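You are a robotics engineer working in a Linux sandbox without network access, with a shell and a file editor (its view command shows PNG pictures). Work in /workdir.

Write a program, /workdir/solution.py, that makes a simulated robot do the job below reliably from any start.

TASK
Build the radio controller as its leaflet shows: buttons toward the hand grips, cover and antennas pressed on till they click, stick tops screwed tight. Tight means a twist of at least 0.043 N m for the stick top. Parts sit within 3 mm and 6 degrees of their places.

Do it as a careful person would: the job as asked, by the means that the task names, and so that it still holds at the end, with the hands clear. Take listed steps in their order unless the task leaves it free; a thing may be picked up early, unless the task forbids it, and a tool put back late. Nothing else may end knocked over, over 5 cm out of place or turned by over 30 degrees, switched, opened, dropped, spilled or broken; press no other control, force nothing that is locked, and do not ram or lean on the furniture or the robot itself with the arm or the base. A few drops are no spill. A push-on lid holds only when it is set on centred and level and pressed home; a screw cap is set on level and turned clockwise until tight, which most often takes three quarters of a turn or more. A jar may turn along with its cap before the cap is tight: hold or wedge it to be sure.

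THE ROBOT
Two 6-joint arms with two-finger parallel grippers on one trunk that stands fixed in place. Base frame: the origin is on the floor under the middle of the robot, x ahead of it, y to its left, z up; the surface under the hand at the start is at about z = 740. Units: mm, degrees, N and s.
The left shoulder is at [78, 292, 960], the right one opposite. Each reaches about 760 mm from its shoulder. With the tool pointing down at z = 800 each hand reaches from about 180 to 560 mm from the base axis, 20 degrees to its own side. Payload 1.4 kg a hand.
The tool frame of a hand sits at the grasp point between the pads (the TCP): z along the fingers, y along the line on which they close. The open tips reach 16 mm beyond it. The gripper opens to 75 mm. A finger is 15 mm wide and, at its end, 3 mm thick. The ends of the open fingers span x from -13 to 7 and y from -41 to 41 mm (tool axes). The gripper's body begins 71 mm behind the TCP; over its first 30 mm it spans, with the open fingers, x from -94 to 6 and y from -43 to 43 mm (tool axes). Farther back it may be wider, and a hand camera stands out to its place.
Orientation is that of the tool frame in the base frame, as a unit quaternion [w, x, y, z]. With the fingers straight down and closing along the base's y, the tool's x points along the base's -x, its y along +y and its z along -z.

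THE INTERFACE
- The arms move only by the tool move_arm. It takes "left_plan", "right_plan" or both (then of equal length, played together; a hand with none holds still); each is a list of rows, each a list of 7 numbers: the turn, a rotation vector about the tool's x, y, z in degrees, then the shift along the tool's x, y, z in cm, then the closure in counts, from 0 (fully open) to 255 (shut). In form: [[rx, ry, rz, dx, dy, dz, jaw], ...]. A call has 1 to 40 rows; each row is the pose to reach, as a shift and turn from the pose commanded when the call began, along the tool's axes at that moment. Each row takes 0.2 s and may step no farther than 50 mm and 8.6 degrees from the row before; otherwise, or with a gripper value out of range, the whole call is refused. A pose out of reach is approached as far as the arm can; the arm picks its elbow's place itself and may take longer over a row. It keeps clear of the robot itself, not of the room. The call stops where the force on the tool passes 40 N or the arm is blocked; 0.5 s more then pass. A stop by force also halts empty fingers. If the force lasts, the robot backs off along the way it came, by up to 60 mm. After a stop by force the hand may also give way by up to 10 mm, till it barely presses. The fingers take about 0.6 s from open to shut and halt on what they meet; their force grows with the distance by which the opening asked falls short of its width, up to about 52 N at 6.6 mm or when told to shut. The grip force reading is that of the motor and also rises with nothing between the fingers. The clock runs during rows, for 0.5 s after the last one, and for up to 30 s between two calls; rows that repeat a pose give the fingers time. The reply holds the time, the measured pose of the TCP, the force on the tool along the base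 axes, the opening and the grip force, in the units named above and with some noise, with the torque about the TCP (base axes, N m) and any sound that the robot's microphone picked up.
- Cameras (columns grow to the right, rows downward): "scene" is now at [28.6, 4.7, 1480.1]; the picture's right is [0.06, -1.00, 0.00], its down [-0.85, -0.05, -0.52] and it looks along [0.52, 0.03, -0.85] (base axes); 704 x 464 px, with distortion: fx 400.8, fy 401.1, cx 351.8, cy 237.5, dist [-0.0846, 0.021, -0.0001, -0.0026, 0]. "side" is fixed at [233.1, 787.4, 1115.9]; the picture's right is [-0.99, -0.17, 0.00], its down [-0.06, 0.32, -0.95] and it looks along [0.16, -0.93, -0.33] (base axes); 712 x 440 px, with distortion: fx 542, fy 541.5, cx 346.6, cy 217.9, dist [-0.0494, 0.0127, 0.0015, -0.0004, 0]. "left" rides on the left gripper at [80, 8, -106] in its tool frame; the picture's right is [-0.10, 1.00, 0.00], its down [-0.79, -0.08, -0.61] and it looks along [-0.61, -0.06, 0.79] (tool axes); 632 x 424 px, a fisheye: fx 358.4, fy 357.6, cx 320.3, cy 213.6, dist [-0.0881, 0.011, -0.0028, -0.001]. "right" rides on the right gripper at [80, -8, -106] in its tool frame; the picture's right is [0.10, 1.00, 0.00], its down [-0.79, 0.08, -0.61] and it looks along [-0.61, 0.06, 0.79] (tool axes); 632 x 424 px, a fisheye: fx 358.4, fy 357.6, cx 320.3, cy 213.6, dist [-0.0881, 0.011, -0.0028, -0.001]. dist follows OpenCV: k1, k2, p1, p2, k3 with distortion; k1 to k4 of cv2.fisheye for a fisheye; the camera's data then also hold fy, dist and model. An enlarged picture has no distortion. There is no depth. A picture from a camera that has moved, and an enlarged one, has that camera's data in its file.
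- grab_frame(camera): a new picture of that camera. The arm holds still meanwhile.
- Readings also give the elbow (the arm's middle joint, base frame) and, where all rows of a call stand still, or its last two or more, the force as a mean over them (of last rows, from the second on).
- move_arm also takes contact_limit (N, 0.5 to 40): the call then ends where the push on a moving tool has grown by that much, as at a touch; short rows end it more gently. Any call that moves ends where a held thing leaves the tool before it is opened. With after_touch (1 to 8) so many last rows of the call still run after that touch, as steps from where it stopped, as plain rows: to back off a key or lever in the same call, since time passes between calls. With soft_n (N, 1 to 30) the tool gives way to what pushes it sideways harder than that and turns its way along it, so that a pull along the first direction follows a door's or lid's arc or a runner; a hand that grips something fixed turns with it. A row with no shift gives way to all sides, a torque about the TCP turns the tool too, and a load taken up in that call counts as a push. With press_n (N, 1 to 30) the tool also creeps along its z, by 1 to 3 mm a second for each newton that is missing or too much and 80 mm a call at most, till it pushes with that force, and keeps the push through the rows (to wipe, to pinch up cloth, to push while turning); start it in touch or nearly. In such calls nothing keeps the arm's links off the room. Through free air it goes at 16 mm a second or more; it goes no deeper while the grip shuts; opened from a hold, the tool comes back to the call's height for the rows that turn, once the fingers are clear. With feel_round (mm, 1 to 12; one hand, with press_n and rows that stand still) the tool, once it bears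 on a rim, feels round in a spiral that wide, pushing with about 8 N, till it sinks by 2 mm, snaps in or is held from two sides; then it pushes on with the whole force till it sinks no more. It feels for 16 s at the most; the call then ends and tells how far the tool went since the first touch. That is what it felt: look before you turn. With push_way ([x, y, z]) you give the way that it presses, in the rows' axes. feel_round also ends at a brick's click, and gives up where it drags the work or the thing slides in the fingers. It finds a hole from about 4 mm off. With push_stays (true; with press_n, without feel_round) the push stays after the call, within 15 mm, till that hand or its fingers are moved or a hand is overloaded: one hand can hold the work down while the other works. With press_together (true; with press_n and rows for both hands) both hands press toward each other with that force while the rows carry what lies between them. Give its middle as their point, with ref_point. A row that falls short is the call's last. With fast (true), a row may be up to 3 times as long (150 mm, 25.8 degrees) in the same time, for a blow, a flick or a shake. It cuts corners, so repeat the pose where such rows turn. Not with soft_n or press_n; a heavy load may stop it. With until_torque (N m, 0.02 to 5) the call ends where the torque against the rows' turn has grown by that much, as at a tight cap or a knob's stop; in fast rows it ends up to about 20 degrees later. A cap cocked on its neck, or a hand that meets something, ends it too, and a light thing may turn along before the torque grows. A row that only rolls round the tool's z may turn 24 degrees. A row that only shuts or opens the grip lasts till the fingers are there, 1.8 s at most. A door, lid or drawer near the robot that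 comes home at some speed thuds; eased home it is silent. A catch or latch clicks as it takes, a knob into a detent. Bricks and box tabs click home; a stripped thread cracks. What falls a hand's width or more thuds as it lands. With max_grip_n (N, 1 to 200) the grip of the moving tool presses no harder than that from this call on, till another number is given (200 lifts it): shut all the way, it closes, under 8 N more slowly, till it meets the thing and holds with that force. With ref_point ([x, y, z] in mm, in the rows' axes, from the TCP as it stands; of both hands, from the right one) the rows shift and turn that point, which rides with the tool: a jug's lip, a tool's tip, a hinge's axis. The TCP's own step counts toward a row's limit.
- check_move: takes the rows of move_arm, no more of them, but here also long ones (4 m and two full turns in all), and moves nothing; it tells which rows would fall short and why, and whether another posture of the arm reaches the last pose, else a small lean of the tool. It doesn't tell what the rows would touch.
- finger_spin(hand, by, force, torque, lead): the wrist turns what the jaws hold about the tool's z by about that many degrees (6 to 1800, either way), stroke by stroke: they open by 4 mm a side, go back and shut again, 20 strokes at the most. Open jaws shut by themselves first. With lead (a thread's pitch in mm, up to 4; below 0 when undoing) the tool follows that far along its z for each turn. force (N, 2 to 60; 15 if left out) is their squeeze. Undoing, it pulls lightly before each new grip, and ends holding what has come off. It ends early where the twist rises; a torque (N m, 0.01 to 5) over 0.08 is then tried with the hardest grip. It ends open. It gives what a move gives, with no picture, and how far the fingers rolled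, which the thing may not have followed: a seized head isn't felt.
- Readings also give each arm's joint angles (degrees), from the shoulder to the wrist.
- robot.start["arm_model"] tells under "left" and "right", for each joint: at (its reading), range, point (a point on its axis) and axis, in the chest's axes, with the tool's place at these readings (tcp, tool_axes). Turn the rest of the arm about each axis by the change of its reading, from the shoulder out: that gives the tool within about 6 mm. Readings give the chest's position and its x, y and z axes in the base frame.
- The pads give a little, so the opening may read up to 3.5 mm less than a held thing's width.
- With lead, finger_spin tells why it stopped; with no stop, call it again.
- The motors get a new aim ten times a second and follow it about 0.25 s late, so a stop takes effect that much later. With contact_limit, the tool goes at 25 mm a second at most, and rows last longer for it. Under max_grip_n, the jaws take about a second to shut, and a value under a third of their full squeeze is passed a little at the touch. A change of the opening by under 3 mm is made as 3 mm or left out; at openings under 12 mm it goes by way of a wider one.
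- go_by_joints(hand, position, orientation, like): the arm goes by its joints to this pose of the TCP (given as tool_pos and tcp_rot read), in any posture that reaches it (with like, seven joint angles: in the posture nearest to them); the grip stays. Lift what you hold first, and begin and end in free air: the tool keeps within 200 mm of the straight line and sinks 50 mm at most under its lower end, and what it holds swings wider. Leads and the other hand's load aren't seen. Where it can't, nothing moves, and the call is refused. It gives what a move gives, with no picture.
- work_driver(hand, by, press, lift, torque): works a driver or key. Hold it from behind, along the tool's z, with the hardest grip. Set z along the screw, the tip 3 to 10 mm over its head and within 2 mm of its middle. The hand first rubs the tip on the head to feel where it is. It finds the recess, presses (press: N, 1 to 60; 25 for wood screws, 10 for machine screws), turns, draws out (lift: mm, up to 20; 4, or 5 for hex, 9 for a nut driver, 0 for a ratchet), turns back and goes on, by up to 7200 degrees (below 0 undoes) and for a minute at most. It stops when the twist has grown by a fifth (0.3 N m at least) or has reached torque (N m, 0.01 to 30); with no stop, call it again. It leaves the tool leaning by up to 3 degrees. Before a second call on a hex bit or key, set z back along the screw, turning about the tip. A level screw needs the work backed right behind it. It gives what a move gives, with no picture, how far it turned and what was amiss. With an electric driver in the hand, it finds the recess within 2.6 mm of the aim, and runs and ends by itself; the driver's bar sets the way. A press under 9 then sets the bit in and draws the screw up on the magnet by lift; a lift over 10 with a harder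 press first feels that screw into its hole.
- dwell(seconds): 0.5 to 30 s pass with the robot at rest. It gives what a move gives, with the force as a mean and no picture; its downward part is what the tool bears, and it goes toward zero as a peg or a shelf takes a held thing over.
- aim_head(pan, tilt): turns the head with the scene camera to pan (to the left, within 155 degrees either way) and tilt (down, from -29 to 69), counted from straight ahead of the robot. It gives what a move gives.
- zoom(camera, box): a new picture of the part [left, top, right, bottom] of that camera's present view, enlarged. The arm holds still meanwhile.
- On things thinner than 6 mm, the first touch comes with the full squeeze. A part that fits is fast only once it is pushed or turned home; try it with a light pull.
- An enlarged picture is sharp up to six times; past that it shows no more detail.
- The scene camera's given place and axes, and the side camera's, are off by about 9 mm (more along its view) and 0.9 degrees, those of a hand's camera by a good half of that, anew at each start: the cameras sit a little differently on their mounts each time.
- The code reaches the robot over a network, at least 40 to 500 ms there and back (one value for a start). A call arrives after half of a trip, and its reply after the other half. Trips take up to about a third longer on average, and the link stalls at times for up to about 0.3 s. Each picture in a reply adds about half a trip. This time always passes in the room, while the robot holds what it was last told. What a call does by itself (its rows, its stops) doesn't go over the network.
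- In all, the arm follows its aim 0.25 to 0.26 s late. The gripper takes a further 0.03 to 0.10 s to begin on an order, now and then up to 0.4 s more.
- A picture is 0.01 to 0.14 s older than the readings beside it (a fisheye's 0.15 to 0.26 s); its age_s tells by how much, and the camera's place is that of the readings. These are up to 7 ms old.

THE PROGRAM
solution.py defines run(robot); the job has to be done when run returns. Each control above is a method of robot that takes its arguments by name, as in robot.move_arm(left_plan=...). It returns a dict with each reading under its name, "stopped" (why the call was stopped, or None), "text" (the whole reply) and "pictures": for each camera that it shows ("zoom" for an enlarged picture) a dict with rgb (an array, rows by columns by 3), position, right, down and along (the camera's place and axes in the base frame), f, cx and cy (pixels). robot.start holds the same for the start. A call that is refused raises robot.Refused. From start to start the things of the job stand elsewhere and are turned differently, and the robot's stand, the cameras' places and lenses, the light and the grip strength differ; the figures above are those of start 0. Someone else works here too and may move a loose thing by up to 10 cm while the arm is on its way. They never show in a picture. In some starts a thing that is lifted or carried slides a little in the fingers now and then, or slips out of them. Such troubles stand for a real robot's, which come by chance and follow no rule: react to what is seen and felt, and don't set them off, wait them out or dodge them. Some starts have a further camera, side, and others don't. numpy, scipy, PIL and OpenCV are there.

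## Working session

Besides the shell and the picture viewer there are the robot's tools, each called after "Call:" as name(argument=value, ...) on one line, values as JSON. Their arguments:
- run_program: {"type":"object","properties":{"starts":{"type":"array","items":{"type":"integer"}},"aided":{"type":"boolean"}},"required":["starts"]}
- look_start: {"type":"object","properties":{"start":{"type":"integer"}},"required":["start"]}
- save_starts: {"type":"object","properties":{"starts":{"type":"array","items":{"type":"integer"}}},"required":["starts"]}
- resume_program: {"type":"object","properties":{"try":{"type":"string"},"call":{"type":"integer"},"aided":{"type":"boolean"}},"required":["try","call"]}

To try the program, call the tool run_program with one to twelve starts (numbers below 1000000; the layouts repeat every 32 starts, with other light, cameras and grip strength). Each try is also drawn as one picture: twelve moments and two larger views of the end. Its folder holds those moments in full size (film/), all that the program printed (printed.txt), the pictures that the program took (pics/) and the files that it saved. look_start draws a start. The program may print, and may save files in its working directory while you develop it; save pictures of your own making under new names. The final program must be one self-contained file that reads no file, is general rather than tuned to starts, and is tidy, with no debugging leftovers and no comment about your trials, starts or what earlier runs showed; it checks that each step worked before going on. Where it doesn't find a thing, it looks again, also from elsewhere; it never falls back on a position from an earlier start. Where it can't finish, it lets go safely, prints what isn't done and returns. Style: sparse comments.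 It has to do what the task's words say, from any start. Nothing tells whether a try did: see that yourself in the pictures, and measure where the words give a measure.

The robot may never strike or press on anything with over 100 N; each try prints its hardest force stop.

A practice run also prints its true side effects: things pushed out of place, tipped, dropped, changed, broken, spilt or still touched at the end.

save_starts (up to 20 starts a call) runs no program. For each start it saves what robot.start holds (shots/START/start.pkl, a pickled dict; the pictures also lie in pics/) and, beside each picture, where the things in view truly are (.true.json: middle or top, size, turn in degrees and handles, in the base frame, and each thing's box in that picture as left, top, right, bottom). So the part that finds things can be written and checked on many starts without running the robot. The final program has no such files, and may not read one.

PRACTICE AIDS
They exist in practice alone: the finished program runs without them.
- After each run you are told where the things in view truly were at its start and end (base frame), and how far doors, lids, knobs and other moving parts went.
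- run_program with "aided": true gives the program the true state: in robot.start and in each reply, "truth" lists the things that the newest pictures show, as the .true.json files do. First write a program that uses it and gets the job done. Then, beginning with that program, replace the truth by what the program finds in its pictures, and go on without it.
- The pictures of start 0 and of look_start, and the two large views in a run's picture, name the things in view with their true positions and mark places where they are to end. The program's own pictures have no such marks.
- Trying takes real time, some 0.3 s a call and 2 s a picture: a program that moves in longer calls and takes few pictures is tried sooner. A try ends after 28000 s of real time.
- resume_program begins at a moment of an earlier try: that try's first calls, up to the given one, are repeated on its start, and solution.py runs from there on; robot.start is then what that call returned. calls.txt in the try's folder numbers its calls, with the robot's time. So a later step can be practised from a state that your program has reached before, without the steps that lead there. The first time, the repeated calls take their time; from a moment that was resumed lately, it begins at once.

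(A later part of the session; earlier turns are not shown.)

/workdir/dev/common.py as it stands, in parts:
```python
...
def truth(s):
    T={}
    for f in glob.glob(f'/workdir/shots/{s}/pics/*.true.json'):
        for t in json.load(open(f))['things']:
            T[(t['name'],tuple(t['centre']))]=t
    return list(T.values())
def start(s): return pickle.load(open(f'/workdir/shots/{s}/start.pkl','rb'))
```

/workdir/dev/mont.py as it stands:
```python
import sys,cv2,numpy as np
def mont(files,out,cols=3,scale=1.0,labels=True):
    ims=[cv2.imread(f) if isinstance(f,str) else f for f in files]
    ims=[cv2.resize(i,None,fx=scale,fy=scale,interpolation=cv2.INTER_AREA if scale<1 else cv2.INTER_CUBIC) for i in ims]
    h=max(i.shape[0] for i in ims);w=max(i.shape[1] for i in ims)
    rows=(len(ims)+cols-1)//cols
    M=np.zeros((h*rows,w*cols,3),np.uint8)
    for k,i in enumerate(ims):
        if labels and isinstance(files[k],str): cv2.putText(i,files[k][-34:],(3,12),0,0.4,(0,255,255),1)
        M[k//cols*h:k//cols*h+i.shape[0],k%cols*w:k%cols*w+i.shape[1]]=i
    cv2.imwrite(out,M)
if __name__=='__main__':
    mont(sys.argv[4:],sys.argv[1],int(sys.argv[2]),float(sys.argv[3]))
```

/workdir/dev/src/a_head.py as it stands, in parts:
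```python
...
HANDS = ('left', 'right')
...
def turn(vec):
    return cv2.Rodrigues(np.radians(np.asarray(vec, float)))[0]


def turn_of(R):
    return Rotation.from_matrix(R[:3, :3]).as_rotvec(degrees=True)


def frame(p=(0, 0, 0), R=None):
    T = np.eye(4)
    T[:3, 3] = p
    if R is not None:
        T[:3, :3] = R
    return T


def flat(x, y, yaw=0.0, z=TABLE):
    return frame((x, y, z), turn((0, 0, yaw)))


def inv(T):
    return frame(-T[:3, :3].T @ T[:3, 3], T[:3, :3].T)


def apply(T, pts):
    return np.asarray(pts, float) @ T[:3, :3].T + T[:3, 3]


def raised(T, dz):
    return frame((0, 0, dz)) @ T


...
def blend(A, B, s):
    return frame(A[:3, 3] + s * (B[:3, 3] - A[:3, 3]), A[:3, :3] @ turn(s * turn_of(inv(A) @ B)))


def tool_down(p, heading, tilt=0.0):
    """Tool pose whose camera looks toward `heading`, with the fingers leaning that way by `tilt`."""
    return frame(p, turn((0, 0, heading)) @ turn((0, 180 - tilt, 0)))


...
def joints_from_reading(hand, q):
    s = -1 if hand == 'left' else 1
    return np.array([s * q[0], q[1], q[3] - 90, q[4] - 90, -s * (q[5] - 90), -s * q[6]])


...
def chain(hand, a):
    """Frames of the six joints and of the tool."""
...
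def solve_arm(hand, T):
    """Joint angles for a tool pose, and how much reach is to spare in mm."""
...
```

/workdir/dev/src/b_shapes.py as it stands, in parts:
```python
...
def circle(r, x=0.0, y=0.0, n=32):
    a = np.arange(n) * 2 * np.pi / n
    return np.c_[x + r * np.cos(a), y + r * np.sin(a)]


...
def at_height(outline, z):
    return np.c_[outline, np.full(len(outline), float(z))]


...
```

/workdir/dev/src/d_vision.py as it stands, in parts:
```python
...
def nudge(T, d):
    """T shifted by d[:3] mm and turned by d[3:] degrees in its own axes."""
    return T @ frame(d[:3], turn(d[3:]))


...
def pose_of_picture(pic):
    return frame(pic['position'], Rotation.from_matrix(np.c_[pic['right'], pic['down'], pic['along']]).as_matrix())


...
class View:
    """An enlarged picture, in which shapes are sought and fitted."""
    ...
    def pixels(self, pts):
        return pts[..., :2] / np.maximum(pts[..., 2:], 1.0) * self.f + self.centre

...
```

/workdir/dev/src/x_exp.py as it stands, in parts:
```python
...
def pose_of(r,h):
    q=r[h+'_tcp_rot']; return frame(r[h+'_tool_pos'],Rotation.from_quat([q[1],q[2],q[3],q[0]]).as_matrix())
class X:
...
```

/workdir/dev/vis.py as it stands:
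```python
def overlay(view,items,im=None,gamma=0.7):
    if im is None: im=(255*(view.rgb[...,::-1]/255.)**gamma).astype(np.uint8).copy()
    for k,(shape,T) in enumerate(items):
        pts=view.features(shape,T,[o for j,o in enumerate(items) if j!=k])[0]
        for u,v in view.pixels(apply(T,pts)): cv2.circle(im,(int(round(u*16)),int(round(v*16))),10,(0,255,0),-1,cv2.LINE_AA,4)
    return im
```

View /workdir/view/m0.png

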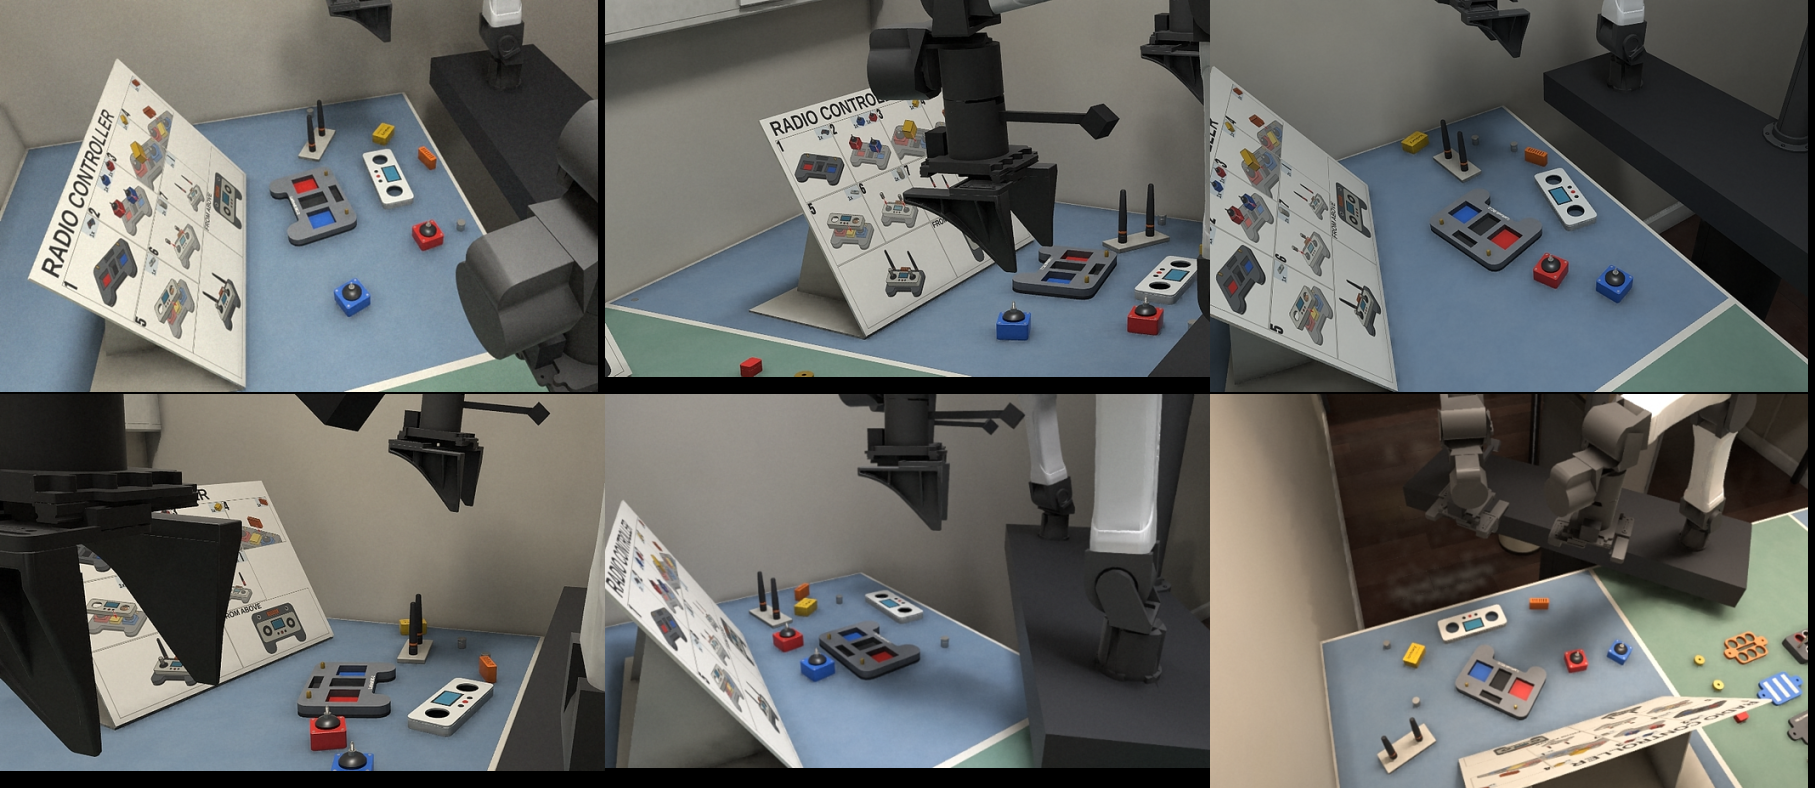

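```bash
cd /workdir/dev; python3 - <<'EOF'
from common import *
from mont import mont
import cv2
for f in ('src/a_head.py','src/x_exp.py','src/b_shapes.py','src/c_models.py','src/d_vision.py','vis.py'): exec(open(f).read())
L=pickle.load(open(f'../runs/007_start31/log.pkl','rb'))
l=[l for l in L if 'leaf' in l['tag']][0]; im=l['p']['rgb'][...,::-1].copy()
c=np.array([[28,277],[119,59],[246,178],[245,388]])/0.85
H=cv2.getPerspectiveTransform(c.astype('f4'),np.array([[20,20],[860,20],[860,666],[20,666]],'f4'))
w=cv2.warpPerspective(im,H,(880,686),flags=cv2.INTER_CUBIC); cv2.imwrite('../view/m0.png',w)
v=View(l['p']); C=pose_of_picture(l['p'])
def res(x):
    W=flat(*x[:3])@frame((0,0,0),turn((x[3],0,0))); P=[(-210,x[4],0),(210,x[4],0),(210,0,0),(-210,0,0)]
    return np.r_[(v.pixels(apply(inv(nudge(C,x[5:]))@W,P))-c).ravel(),x[5:8]/6,x[8:]/.5]
print(least_squares(res,[600,-80,-94,55,323]+[0]*6).x)
for s in list(range(32)):
    st=start(s); T=truth(s); sh=[t for t in T if t['name']=='controller shell']
    if not sh: continue
    out=[]
    for cam,p in st['pictures'].items():
        rgb=cv2.blur(p['rgb'],(5,5)).astype('f4'); C=pose_of_picture(p)
        P=apply(inv(C),at_height(circle(115,*sh[0]['centre'][:2],n=60),740))
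        K=np.array([[p['f'],0,p['cx']],[0,p.get('fy',p['f']),p['cy']],[0,0,1]])
        uv=(cv2.fisheye.projectPoints(P[None],np.zeros(3),np.zeros(3),K,np.array(p['dist']))[0] if p.get('model')=='fisheye' else cv2.projectPoints(P,np.zeros(3),np.zeros(3),K,np.array(p.get('dist',[0.]*5)))[0]).reshape(-1,2).astype(int)
        uv=uv[(uv>=0).all(1)&(uv<rgb.shape[1::-1]).all(1)]; col=rgb[uv[:,1],uv[:,0]]+1
        if len(col)<10: continue
        col=np.median(col[np.argsort(col[:,0]/col[:,2])[3:12]],0)
        px=rgb[::3,::3].reshape(-1,3); px=px[px.max(1)<250]; wh=np.median(px[px.min(1)>=np.percentile(px.min(1),96)],0); g=wh.mean()/wh
        f=lambda c:cv2.cvtColor((c/255).astype('f4')[None,None],cv2.COLOR_RGB2HSV)[0,0]
        a,b=f(col),f(col*g); out.append(f'{cam[:2]} {a[0]:.0f}/{a[1]:.2f}>{b[0]:.0f}/{b[1]:.2f}')
    print(s,'  '.join(out))
EOF
```

```text
[585.88 -88.2  -95.28  60.98 306.84   0.    -2.4   -1.96   0.43  -0.08   0.1 ]
0 sc 214/0.30>216/0.33  ri 214/0.28>214/0.31  le 213/0.28>214/0.31  si 218/0.32>218/0.34
1 sc 219/0.22>214/0.29  ri 213/0.30>214/0.30  le 211/0.23>213/0.30  si 214/0.26>212/0.27
2 sc 213/0.29>211/0.30  ri 211/0.33>213/0.30  le 211/0.35>213/0.31  si 211/0.37>212/0.29
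3 sc 211/0.25>212/0.28  ri 212/0.26>214/0.31  le 212/0.22>214/0.30  si 213/0.26>213/0.29
4 sc 222/0.16>214/0.27  ri 212/0.24>213/0.27  le 216/0.25>214/0.27  si 212/0.28>214/0.28
5 sc 212/0.15>202/0.22  ri 212/0.15>216/0.22  le 210/0.17>214/0.23  si 222/0.12>216/0.17
6 sc 211/0.21>214/0.29  ri 215/0.15>215/0.28  le 211/0.19>213/0.28  si 211/0.25>214/0.30
7 sc 211/0.21>212/0.29  ri 210/0.27>212/0.28  le 210/0.28>215/0.32  si 216/0.24>213/0.26
8 sc 214/0.20>212/0.30  ri 214/0.25>213/0.28  le 211/0.27>214/0.29  si 216/0.24>211/0.25
9 sc 209/0.22>213/0.29  ri 207/0.23>212/0.30  le 212/0.26>214/0.30  si 210/0.24>214/0.30
10 sc 206/0.27>214/0.31  ri 204/0.30>212/0.30  le 203/0.22>213/0.30  si 203/0.16>214/0.29
11 sc 205/0.17>213/0.28  ri 205/0.18>206/0.21  le 204/0.21>210/0.24  si 204/0.18>207/0.24
12 sc 203/0.12>210/0.26  ri 205/0.25>213/0.27  le 208/0.17>212/0.25  si 207/0.22>214/0.29
13 sc 204/0.16>205/0.15  ri 209/0.23>214/0.24  le 209/0.13>214/0.26  si 211/0.14>225/0.04
14 sc 207/0.22>213/0.30  ri 207/0.26>211/0.33  le 205/0.21>213/0.29  si 211/0.20>215/0.31
15 sc 206/0.16>215/0.22  ri 203/0.15>209/0.21  le 204/0.12>200/0.07  si 192/0.12>210/0.21
16 sc 210/0.21>214/0.27  ri 211/0.27>214/0.30  le 213/0.20>214/0.28  si 205/0.20>213/0.28
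17 sc 213/0.20>214/0.29  ri 212/0.17>214/0.27  le 213/0.23>215/0.29  si 217/0.15>214/0.30
18 sc 210/0.27>213/0.30  ri 207/0.28>211/0.29  le 210/0.23>213/0.28  si 210/0.24>213/0.27
19 sc 210/0.25>212/0.27  ri 211/0.26>213/0.28  le 208/0.28>212/0.29  si 211/0.23>212/0.25
20 sc 212/0.30>212/0.29  ri 214/0.26>215/0.29  le 213/0.28>215/0.30  si 213/0.21>212/0.26
21 sc 214/0.27>213/0.31  ri 215/0.30>214/0.30  le 210/0.25>212/0.30  si 213/0.32>213/0.29
22 sc 211/0.20>213/0.30  ri 213/0.26>215/0.29  le 212/0.21>214/0.29  si 213/0.24>215/0.30
23 sc 209/0.31>213/0.31  ri 208/0.27>213/0.30  le 209/0.20>213/0.30  si 206/0.21>213/0.29
24 sc 211/0.19>214/0.26  ri 212/0.25>215/0.30  le 211/0.24>213/0.30  si 217/0.25>212/0.26
25 sc 203/0.19>204/0.17  ri 208/0.21>213/0.26  le 202/0.19>213/0.27  si 202/0.16>213/0.27
26 sc 199/0.15>210/0.24  ri 204/0.16>212/0.28  le 202/0.18>213/0.28  si 192/0.06>217/0.19
27 sc 203/0.12>214/0.26  ri 207/0.16>213/0.29  le 207/0.15>215/0.27  si 205/0.18>213/0.28
28 sc 217/0.23>214/0.30  ri 216/0.25>214/0.29  le 213/0.25>213/0.30  si 212/0.33>212/0.28
29 sc 214/0.23>214/0.29  ri 212/0.25>211/0.29  le 208/0.21>212/0.27  si 211/0.20>214/0.28
30 sc 206/0.17>214/0.29  ri 207/0.21>213/0.27  le 207/0.24>213/0.29  si 207/0.20>210/0.29
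31 sc 208/0.24>214/0.30  ri 209/0.21>214/0.28  le 210/0.23>213/0.28  si 210/0.26>213/0.30
```

View /workdir/view/m0.png

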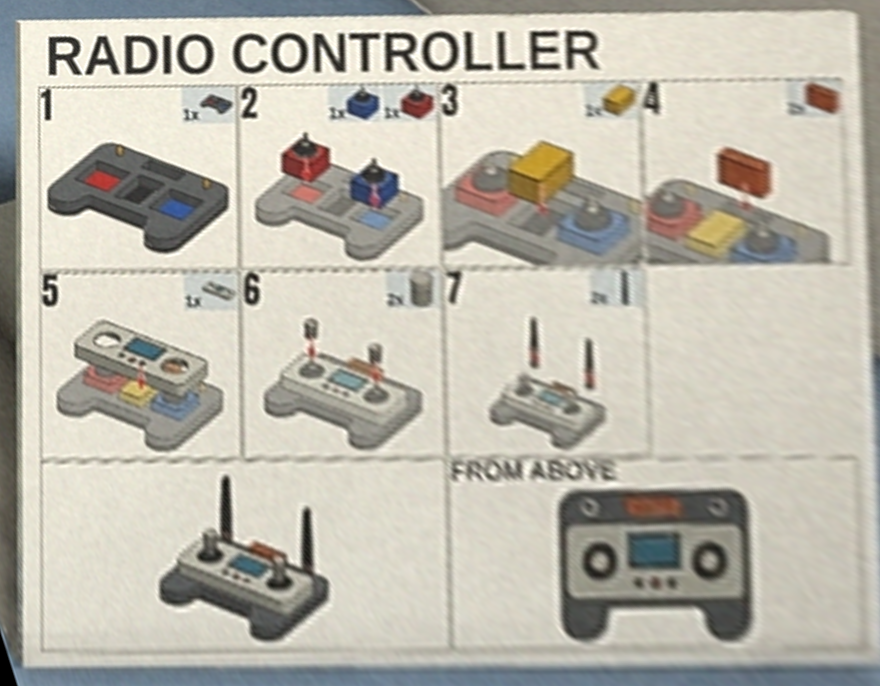

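```bash
cd /workdir/dev; cat > e4.py <<'EOF'
def run(robot):
    x=X(robot); rng=np.random.default_rng(1); log=[]
    T0={'left':tool_down((370,130,900),-30),'right':tool_down((400,-200,900),20,20)}
    def both(T,tag,n=1,hold=0,**k):
        n=max(n,*[len(x.rows(h,T[h],25,7)) for h in HANDS]); plan={}
        for h in HANDS:
            rows=[]
            for i in list(range(1,n+1))+[n]*hold:
                D=inv(x.cmd[h])@blend(x.cmd[h],T[h],i/n); rows.append([*map(float,turn_of(D)),*map(float,D[:3,3]/10),0])
            plan[h+'_plan']=rows
        x.r=robot.move_arm(**plan,**k); x.cmd=dict(T); log.append((tag,dict(T),{k:v for k,v in x.r.items() if k!='pictures'}))
    both(T0,'go'); print(x.r['text'])
    for i in range(60): both({h:frame(rng.normal(0,1.5,3))@T0[h]@frame(R=turn(rng.normal(0,.4,3))) for h in HANDS},'rand')
    for i in range(40): both({h:frame(rng.normal(0,1.5,3))@T0[h]@frame(R=turn(rng.normal(0,.4,3))) for h in HANDS},'rand3',3,1)
    for k in range(5):
        both({h:raised(T0[h],30) for h in HANDS},'up',3)
        for z in (20,16,12,8,4,0): both({h:raised(T0[h],z) for h in HANDS},'down',2)
        both(x.cmd,'still',3)
    pickle.dump(log,open('log.pkl','wb'))
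EOF
cat src/a_head.py src/x_exp.py e4.py > ../solution.py
```

```text
(no output)
```

Call:
run_program(starts=[0,23,31], aided=true)

```text
start 0: the program ran to its end; ended at 184 s after 141 calls; force stops 0; side effects: none; picture: runs/008_start0/film.png
truly, at the start (base frame, mm): controller shell middle [408.0, 98.0, 752.0], turned -43.0 degrees; red stick gimbal middle [551.0, 103.0, 762.0], turned -38.0 degrees; blue stick gimbal middle [468.0, 183.0, 762.0], turned -127.0 degrees; yellow controller battery middle [575.0, -44.0, 750.0], turned -7.0 degrees; orange radio module middle [612.0, -120.0, 753.0], turned 82.0 degrees; stick top middle [521.0, -103.0, 749.0], turned 122.0 degrees; stick top middle [280.0, 57.0, 749.0], turned -152.0 degrees; white face cover middle [401.0, -92.0, 747.0], turned -47.0 degrees; black rod antenna middle [613.0, 14.0, 790.0], turned -36.0 degrees; black rod antenna middle [657.0, -18.0, 790.0], turned -36.0 degrees; radio controller leaflet middle [599.0, 308.0, 873.0], turned -52.0 degrees; brass thumb nut middle [232.0, 458.0, 746.0], turned -45.0 degrees; brass thumb nut middle [278.0, 504.0, 746.0], turned -45.0 degrees; antenna peg strip middle [635.0, -2.0, 748.0], turned -36.0 degrees
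truly, at the end (base frame, mm): controller shell middle [408.0, 98.0, 752.0], turned -43.0 degrees; red stick gimbal middle [551.0, 103.0, 762.0], turned -38.0 degrees; blue stick gimbal middle [468.0, 183.0, 762.0], turned -127.0 degrees; yellow controller battery middle [575.0, -44.0, 750.0], turned -7.0 degrees; orange radio module middle [612.0, -120.0, 753.0], turned 82.0 degrees; stick top middle [521.0, -103.0, 749.0], turned 122.0 degrees; stick top middle [280.0, 57.0, 749.0], turned -152.0 degrees; white face cover middle [401.0, -92.0, 747.0], turned -47.0 degrees; black rod antenna middle [613.0, 14.0, 790.0], turned -36.0 degrees; black rod antenna middle [657.0, -18.0, 790.0], turned -36.0 degrees; radio controller leaflet middle [599.0, 308.0, 873.0], turned -52.0 degrees; antenna peg strip middle [635.0, -2.0, 748.0], turned -36.0 degrees; brass thumb nut middle [232.0, 458.0, 746.0], turned -45.0 degrees; brass thumb nut middle [278.0, 504.0, 746.0], turned -45.0 degrees
t: 2.2
left_tool_pos: [368.9, 130.7, 899.9]
left_tcp_rot: [-0.002, 0.255, 0.967, 0.0]
left_force: [-4.1, 2.7, -2.0]
left_moment: [-0.05, -0.01, 0.01]
left_finger_gap: 75.0
left_grip_force: 0.0
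left_joint angles: [28.8, 29.4, 0.0, 85.8, 65.0, 90.0, -0.8]
left_elbow: [190.9, 228.0, 1190.0]
right_tool_pos: [400.6, -200.4, 900.9]
right_tcp_rot: [0.171, -0.171, 0.97, 0.029]
right_force: [3.7, 1.7, 1.1]
right_moment: [-0.01, 0.1, -0.02]
right_finger_gap: 75.0
right_grip_force: 0.1
right_joint angles: [16.2, 11.8, 0.0, 109.7, 38.6, 88.9, -3.5]
right_elbow: [130.8, -279.0, 1218.0]
left joints allow a turn about the tool's z of: [120.0, -120.0]
right joints allow a turn about the tool's z of: [120.0, -120.0]
chest position: [-0.1, 0.1, 959.9]
chest axes: [[1.0, 0.0, 0.0], [0.0, 1.0, 0.0], [0.0, 0.0, 1.0]]
head pan, tilt: [3.6, 58.7]

start 23: the program ran to its end; ended at 183 s after 141 calls; force stops 0; side effects: none; picture: runs/008_start23/film.png
truly, at the start (base frame, mm): controller shell middle [425.0, -209.0, 752.0], turned -74.0 degrees; red stick gimbal middle [393.0, -67.0, 762.0], turned 117.0 degrees; blue stick gimbal middle [331.0, 6.0, 762.0], turned 17.0 degrees; yellow controller battery middle [427.0, -501.0, 750.0], turned -64.0 degrees; orange radio module middle [257.0, -319.0, 753.0], turned 117.0 degrees; stick top middle [324.0, -443.0, 749.0], turned -57.0 degrees; stick top middle [271.0, -378.0, 749.0], turned 72.0 degrees; white face cover middle [278.0, -196.0, 747.0], turned -101.0 degrees; black rod antenna middle [385.0, -367.0, 790.0], turned -82.0 degrees; black rod antenna middle [393.0, -421.0, 790.0], turned -82.0 degrees; antenna peg strip middle [389.0, -394.0, 748.0], turned -82.0 degrees; brass thumb nut middle [538.0, 210.0, 746.0], turned -90.0 degrees; radio controller leaflet middle [691.0, -247.0, 873.0], turned -104.0 degrees
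truly, at the end (base frame, mm): controller shell middle [425.0, -209.0, 752.0], turned -74.0 degrees; red stick gimbal middle [393.0, -67.0, 762.0], turned 117.0 degrees; blue stick gimbal middle [331.0, 6.0, 762.0], turned 17.0 degrees; yellow controller battery middle [427.0, -501.0, 750.0], turned -64.0 degrees; orange radio module middle [257.0, -319.0, 753.0], turned 117.0 degrees; stick top middle [324.0, -443.0, 749.0], turned -57.0 degrees; stick top middle [271.0, -378.0, 749.0], turned 72.0 degrees; white face cover middle [278.0, -196.0, 747.0], turned -101.0 degrees; black rod antenna middle [385.0, -367.0, 790.0], turned -82.0 degrees; black rod antenna middle [393.0, -421.0, 790.0], turned -82.0 degrees; brass thumb nut middle [538.0, 210.0, 746.0], turned -90.0 degrees; antenna peg strip middle [389.0, -394.0, 748.0], turned -82.0 degrees; brass thumb nut middle [603.0, 210.0, 746.0], turned -90.0 degrees; radio controller leaflet middle [691.0, -247.0, 873.0], turned -104.0 degrees; orange cell grid middle [548.0, 335.0, 744.0], turned -90.0 degrees; red dust cap middle [678.0, 210.0, 747.0], turned -90.0 degrees
t: 2.7
left_tool_pos: [370.0, 126.9, 903.9]
left_tcp_rot: [0.001, 0.258, 0.966, -0.001]
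left_force: [2.3, -0.8, 0.7]
left_moment: [-0.01, 0.01, 0.01]
left_finger_gap: 75.0
left_grip_force: 0.0
left_joint angles: [29.2, 29.5, 0.0, 84.6, 65.6, 89.9, -0.7]
left_elbow: [191.1, 226.9, 1190.0]
right_tool_pos: [398.6, -200.1, 900.2]
right_tcp_rot: [0.172, -0.173, 0.969, 0.033]
right_force: [0.2, -0.9, 0.4]
right_moment: [0.01, 0.04, 0.02]
right_finger_gap: 75.0
right_grip_force: 0.0
right_joint angles: [16.1, 11.3, 0.0, 110.5, 38.1, 88.3, -3.8]
right_elbow: [128.9, -280.2, 1219.0]
left joints allow a turn about the tool's z of: [120.0, -120.0]
right joints allow a turn about the tool's z of: [120.0, -120.0]
chest position: [0.0, 0.0, 960.1]
chest axes: [[1.0, 0.0, 0.0], [0.0, 1.0, 0.0], [0.0, 0.0, 1.0]]

start 31: the program ran to its end; ended at 161 s after 141 calls; force stops 0; side effects: none; picture: runs/008_start31/film.png
truly, at the start (base frame, mm): controller shell middle [471.0, -177.0, 752.0], turned 98.0 degrees; red stick gimbal middle [300.0, -49.0, 762.0], turned 8.0 degrees; blue stick gimbal middle [447.0, 36.0, 762.0], turned -70.0 degrees; yellow controller battery middle [295.0, -336.0, 750.0], turned -42.0 degrees; orange radio module middle [235.0, -236.0, 753.0], turned 105.0 degrees; stick top middle [238.0, -57.0, 749.0], turned 84.0 degrees; stick top middle [427.0, -455.0, 749.0], turned 142.0 degrees; white face cover middle [324.0, -209.0, 747.0], turned 91.0 degrees; black rod antenna middle [444.0, -326.0, 790.0], turned -121.0 degrees; black rod antenna middle [417.0, -372.0, 790.0], turned -121.0 degrees; antenna peg strip middle [430.0, -349.0, 748.0], turned -121.0 degrees; radio controller leaflet middle [688.0, -89.0, 873.0], turned -94.0 degrees; brass thumb nut middle [538.0, 260.0, 746.0], turned -90.0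 degrees
truly, at the end (base frame, mm): controller shell middle [471.0, -177.0, 752.0], turned 98.0 degrees; red stick gimbal middle [300.0, -49.0, 762.0], turned 8.0 degrees; blue stick gimbal middle [447.0, 36.0, 762.0], turned -70.0 degrees; yellow controller battery middle [295.0, -336.0, 750.0], turned -42.0 degrees; orange radio module middle [235.0, -236.0, 753.0], turned 105.0 degrees; stick top middle [238.0, -57.0, 749.0], turned 84.0 degrees; stick top middle [427.0, -455.0, 749.0], turned 142.0 degrees; white face cover middle [324.0, -209.0, 747.0], turned 91.0 degrees; black rod antenna middle [444.0, -326.0, 790.0], turned -121.0 degrees; black rod antenna middle [417.0, -372.0, 790.0], turned -121.0 degrees; antenna peg strip middle [430.0, -349.0, 748.0], turned -121.0 degrees; brass thumb nut middle [538.0, 260.0, 746.0], turned -90.0 degrees; brass thumb nut middle [603.0, 260.0, 746.0], turned -90.0 degrees; radio controller leaflet middle [688.0, -89.0, 873.0], turned -94.0 degrees; orange cell grid middle [548.0, 385.0, 744.0], turned -90.0 degrees; red dust cap middle [678.0, 260.0, 747.0], turned -90.0 degrees
t: 2.4
left_tool_pos: [371.3, 128.1, 901.0]
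left_tcp_rot: [0.004, 0.256, 0.967, -0.001]
left_force: [-0.3, -0.1, 0.3]
left_moment: [0.03, 0.04, 0.05]
left_finger_gap: 74.9
left_grip_force: 0.1
left_joint angles: [29.0, 29.4, 0.0, 85.4, 64.7, 90.0, -0.7]
left_elbow: [190.9, 226.9, 1190.0]
right_tool_pos: [398.2, -200.7, 901.2]
right_tcp_rot: [0.17, -0.17, 0.97, 0.031]
right_force: [-3.5, -0.5, -0.5]
right_moment: [0.0, 0.05, 0.01]
right_finger_gap: 74.9
right_grip_force: 0.1
right_joint angles: [16.1, 11.4, 0.0, 110.0, 38.8, 88.6, -3.6]
right_elbow: [128.9, -280.1, 1219.0]
left joints allow a turn about the tool's z of: [120.0, -120.0]
right joints allow a turn about the tool's z of: [120.0, -120.0]
chest position: [0.0, -0.1, 960.0]
chest axes: [[1.0, 0.0, 0.0], [0.0, 1.0, 0.0], [0.0, 0.0, 1.0]]
```

```bash
cd /workdir/dev; cat plot.py | head -30; cat > t8.py <<'EOF'
for f in ('src/a_head.py','src/x_exp.py'): exec(open(f).read())
from mont import mont
ims=[]
for s in (0,23,31):
    L=pickle.load(open(f'../runs/008_start{s}/log.pkl','rb'))
    for h in HANDS:
        c=np.array([solve_arm(h,l[1][h])[0] for l in L]); q=np.array([(solve_arm(h,pose_of(l[2],h))[0]*0+joints_from_reading(h,l[2][h+'_joint angles'])) for l in L])
        out=[]
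        for j in range(6):
            def res(p): return np.clip(q[:-1,j],c[1:,j]+p[1]-p[0],c[1:,j]+p[1]+p[0])-q[1:,j]
            r=least_squares(res,[.1,0]); out.append(f'{r.x[0]:.2f}/{r.x[1]:+.2f}/{r.fun.std():.2f}({(q-c)[:,j].std():.2f})')
            if h=='left':
                im=np.full((250,250,3),255,np.uint8); cv2.line(im,(0,250),(250,0),(200,200,200)); cv2.line(im,(0,125),(250,125),(200,200,200))
                for i in range(1,101): cv2.circle(im,(int(125+80*(c[i,j]-q[i-1,j])),int(125-80*(q[i,j]-q[i-1,j]))),2,(255,0,0) if i<61 else (0,0,255),-1)
                ims.append(im)
        print(s,h,' '.join(out))
        E=np.array([pose_of(l[2],h)[:3,3]-l[1][h][:3,3] for l in L])@turn((0,0,c[0,0]))
        D=E[101:].reshape(5,8,3); print('   rand',E[1:61].std(0),E[61:101].std(0),'down mean',D.mean(0).round(1).tolist(),'sd',D.std(0).mean(0))
mont(ims,'../view/m0.png',6)
EOF
python3 t8.py
```

```text
import cv2,numpy as np
COL=[(200,0,0),(0,0,220),(0,150,0),(0,140,220),(160,0,160),(90,90,90),(180,180,0)]
def plot(series,title='',size=(420,260),dots=True,lines=True):
    W,H=size; im=np.full((H,W,3),255,np.uint8)
    series=[(np.arange(len(s)),np.array(s,float)) if not isinstance(s,tuple) else (np.array(s[0],float),np.array(s[1],float)) for s in series]
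    xs=np.concatenate([s[0] for s in series]);ys=np.concatenate([s[1] for s in series])
    x0,x1,y0,y1=xs.min(),xs.max()+1e-9,np.nanmin(ys),np.nanmax(ys)+1e-9
    f=lambda x,y:(int(45+(x-x0)/(x1-x0)*(W-55)),int(H-20-(y-y0)/(y1-y0)*(H-40)))
    for k in range(5):
        y=y0+(y1-y0)*k/4; cv2.line(im,f(x0,y),f(x1,y),(225,225,225)); cv2.putText(im,f'{y:.2f}',(0,f(x0,y)[1]+3),0,0.35,(0,0,0))
        x=x0+(x1-x0)*k/4; cv2.line(im,f(x,y0),f(x,y1),(225,225,225)); cv2.putText(im,f'{x:.1f}',(f(x,y0)[0]-15,H-5),0,0.35,(0,0,0))
    for k,(x,y) in enumerate(series):
        P=[f(a,b) for a,b in zip(x,y) if np.isfinite(b)]
        if lines: cv2.polylines(im,[np.array(P)],False,COL[k%7],1,cv2.LINE_AA)
        if dots:
            for p in P: cv2.circle(im,p,2,COL[k%7],-1)
    cv2.putText(im,title,(50,12),0,0.42,(0,0,0)); return im
0 left 0.13/-0.00/0.09(0.13) 0.36/+0.05/0.08(0.29) 0.26/+0.00/0.17(0.29) 0.22/-0.02/0.14(0.24) 0.14/-0.03/0.09(0.14) 0.20/-0.01/0.11(0.20)
   rand [0.89 0.8  1.19] [0.63 0.78 1.12] down mean [[-0.6, 0.4, -3.4], [-0.0, 0.4, -0.2], [0.0, 0.3, 0.5], [0.4, 0.3, 1.7], [0.5, 0.7, 2.2], [0.8, 0.7, 2.9], [0.8, 0.6, 3.1], [0.8, 0.6, 3.1]] sd [0.25 0.21 0.41]
0 right 0.13/-0.02/0.10(0.14) 0.31/+0.03/0.11(0.27) 0.31/-0.00/0.17(0.31) 0.24/-0.04/0.16(0.26) 0.23/+0.02/0.13(0.22) 0.18/+0.06/0.10(0.19)
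   rand [0.87 0.76 1.16] [0.86 0.72 1.1 ] down mean [[-0.4, -0.1, -3.6], [1.1, 0.1, 2.1], [0.6, -0.2, 2.2], [0.8, 0.0, 2.6], [1.0, 0.1, 2.7], [0.8, 0.0, 2.2], [0.9, -0.1, 2.5], [0.8, -0.2, 2.1]] sd [0.37 0.26 0.53]
23 left 0.15/-0.01/0.11(0.15) 0.36/-0.01/0.12(0.29) 0.32/+0.06/0.22(0.36) 0.21/-0.04/0.18(0.27) 0.18/-0.03/0.09(0.16) 0.19/+0.04/0.11(0.19)
   rand [1.   0.99 1.35] [0.8  0.85 1.06] down mean [[-1.2, 0.6, -3.7], [0.3, 0.6, 0.5], [0.4, 0.4, 0.9], [0.7, 0.8, 1.7], [0.9, 0.4, 2.1], [0.4, 0.4, 2.3], [1.0, 0.3, 3.0], [0.9, 0.1, 2.8]] sd [0.49 0.42 0.73]
23 right 0.14/-0.01/0.11(0.16) 0.30/+0.14/0.12(0.26) 0.33/-0.07/0.19(0.35) 0.28/+0.09/0.19(0.31) 0.22/+0.01/0.14(0.23) 0.18/+0.00/0.13(0.20)
   rand [0.86 0.93 1.07] [0.8  0.65 1.03] down mean [[-0.1, 0.2, -3.8], [0.9, -0.1, 2.1], [0.8, 0.2, 2.3], [0.8, 0.2, 1.9], [0.7, 0.4, 1.7], [0.4, 0.3, 2.3], [1.0, -0.0, 2.4], [0.9, 0.0, 2.4]] sd [0.57 0.42 0.69]
31 left 0.17/+0.03/0.09(0.15) 0.37/+0.08/0.10(0.29) 0.32/+0.03/0.18(0.34) 0.22/-0.05/0.17(0.26) 0.17/-0.10/0.09(0.17) 0.20/+0.07/0.11(0.20)
   rand [0.91 0.8  1.37] [0.65 0.96 1.33] down mean [[-0.9, 0.1, -3.8], [0.5, 0.1, 0.3], [0.6, 0.3, 0.8], [0.9, 0.1, 1.5], [0.7, 0.3, 1.9], [0.8, -0.1, 2.5], [0.9, 0.4, 2.5], [0.7, 0.2, 2.5]] sd [0.43 0.33 0.6 ]
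31 right 0.13/-0.01/0.10(0.15) 0.36/+0.15/0.11(0.31) 0.31/-0.16/0.16(0.31) 0.26/+0.13/0.16(0.27) 0.22/+0.07/0.12(0.23) 0.17/-0.06/0.10(0.17)
   rand [0.97 0.76 1.12] [0.78 0.76 1.02] down mean [[-0.3, -0.1, -4.0], [1.0, 0.3, 1.6], [1.3, 0.1, 2.4], [0.8, 0.2, 2.5], [0.8, 0.3, 2.9], [1.0, 0.3, 2.9], [0.8, 0.4, 2.7], [0.8, 0.4, 2.7]] sd [0.31 0.38 0.56]
```

View /workdir/view/m0.png

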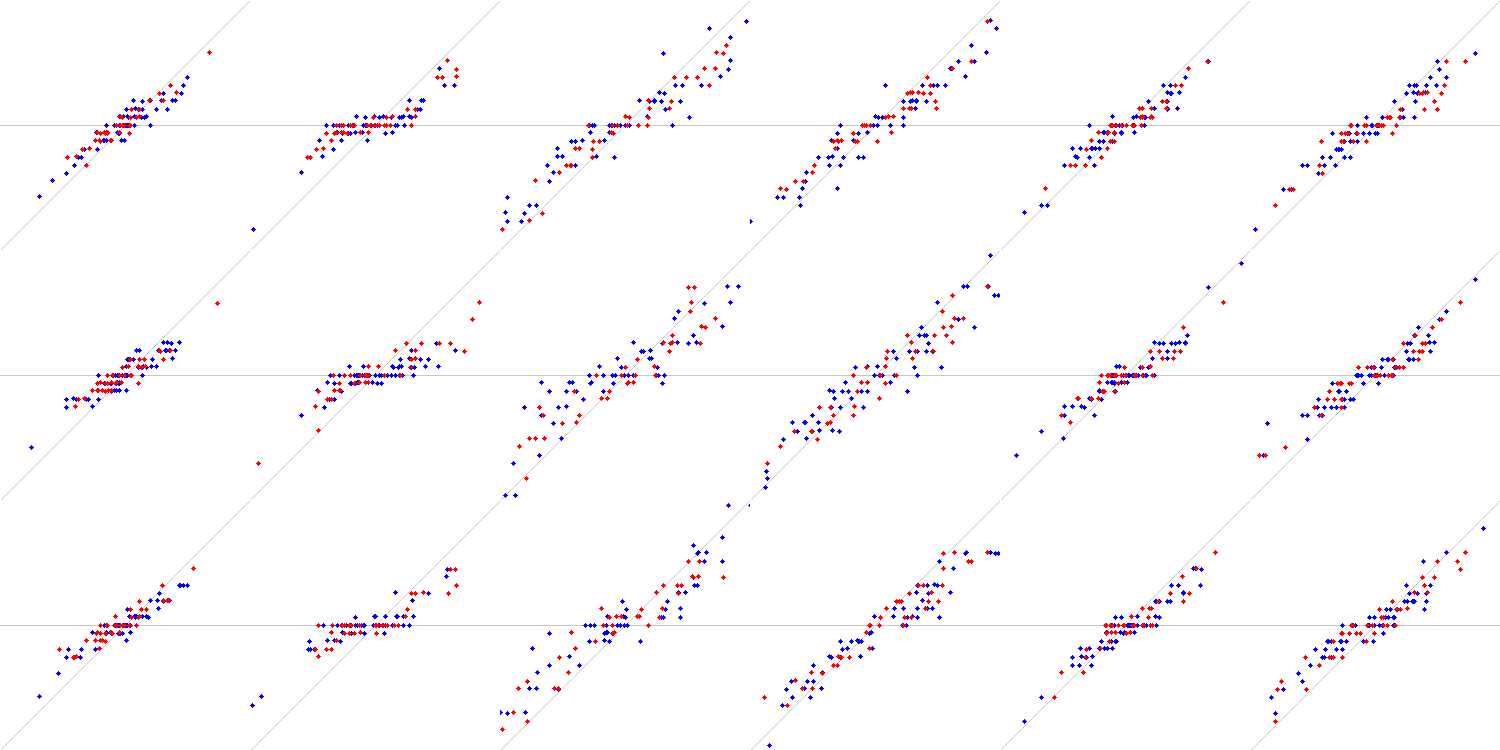

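```bash
cd /workdir/dev
cat > t9.py <<'EOF'
for f in ('src/a_head.py','src/x_exp.py'): exec(open(f).read())
for s in (0,23,31):
    L=pickle.load(open(f'../runs/008_start{s}/log.pkl','rb'))
    for h in HANDS:
        c=np.array([solve_arm(h,l[1][h])[0] for l in L]); q=np.array([joints_from_reading(h,l[2][h+'_joint angles']) for l in L]); tau=[]
        for l,a in zip(L,q):
            C=chain(h,a); F=np.array(l[2][h+'_force']); M=np.array(l[2][h+'_moment'])
            tau.append([(np.cross((C[6]-C[j])[:3,3]/1000,F)+M)@C[j][:3,ax] for j,ax in enumerate([2,1,1,1,0,2])])
        tau=np.array(tau); e=np.radians(q-c)
        print(s,h,' '.join(f'{np.polyfit(e[:,j],tau[:,j],1)[0]:.0f}(r{np.corrcoef(e[:,j],tau[:,j])[0,1]:.2f} sd{tau[:,j].std():.2f})' for j in range(6)))
        F=np.array([l[2][h+'_force'] for l in L])[101:].reshape(5,8,3); print('    Fz',F[:,:,2].mean(0),F[:,:,2].std(0), 'Mz sd',np.std([l[2][h+'_moment'][2] for l in L]))
EOF
python3 t9.py
```

```text
0 left 8(r0.10 sd0.18) -6(r-0.09 sd0.31) 67(r0.48 sd0.70) -26(r-0.23 sd0.48) -0(r-0.00 sd0.09) 3(r0.29 sd0.03)
    Fz [-1.22  0.74  0.72  0.68  0.54  0.54  0.92  0.84] [0.27 0.36 0.46 0.43 0.46 0.82 0.25 0.27] Mz sd 0.024854083498005487
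0 right 8(r0.10 sd0.18) -12(r-0.18 sd0.32) 69(r0.53 sd0.70) -28(r-0.29 sd0.44) 2(r0.07 sd0.09) 4(r0.32 sd0.04)
    Fz [-1.16  0.86  0.56  0.08  0.64  0.5   0.68  0.74] [0.29 0.64 0.35 0.68 0.45 1.04 0.3  0.26] Mz sd 0.031196162315775825
23 left 8(r0.11 sd0.19) -19(r-0.26 sd0.37) 54(r0.44 sd0.79) -26(r-0.22 sd0.53) 2(r0.07 sd0.10) 3(r0.27 sd0.04)
    Fz [-1.44  0.8   0.88  0.36  0.72  0.4   0.46  0.48] [0.29 0.44 0.76 0.52 0.28 0.5  0.54 0.29] Mz sd 0.027714076145503436
23 right 7(r0.09 sd0.21) -5(r-0.08 sd0.30) 39(r0.38 sd0.63) -14(r-0.19 sd0.40) -3(r-0.11 sd0.10) 2(r0.21 sd0.04)
    Fz [-0.92  1.1   0.72  0.94  1.5   0.64  0.94  0.24] [0.47 0.65 0.31 0.44 0.74 0.32 0.48 0.57] Mz sd 0.026383550668703286
31 left 12(r0.16 sd0.19) -9(r-0.15 sd0.30) 57(r0.51 sd0.66) -26(r-0.26 sd0.47) -2(r-0.07 sd0.09) 4(r0.33 sd0.04)
    Fz [-0.98  0.6   0.72  0.58  0.04  0.88  0.66  0.52] [0.26 0.64 0.62 0.45 0.43 0.41 0.48 0.43] Mz sd 0.0299294141354525
31 right 14(r0.19 sd0.19) -3(r-0.05 sd0.35) 80(r0.59 sd0.75) -37(r-0.38 sd0.46) -1(r-0.02 sd0.09) 4(r0.26 sd0.04)
    Fz [-2.1   0.76  0.74  1.18  0.5   0.04  0.38  0.28] [0.93 0.81 0.57 0.8  0.71 0.98 0.32 0.24] Mz sd 0.02743846887064022
```

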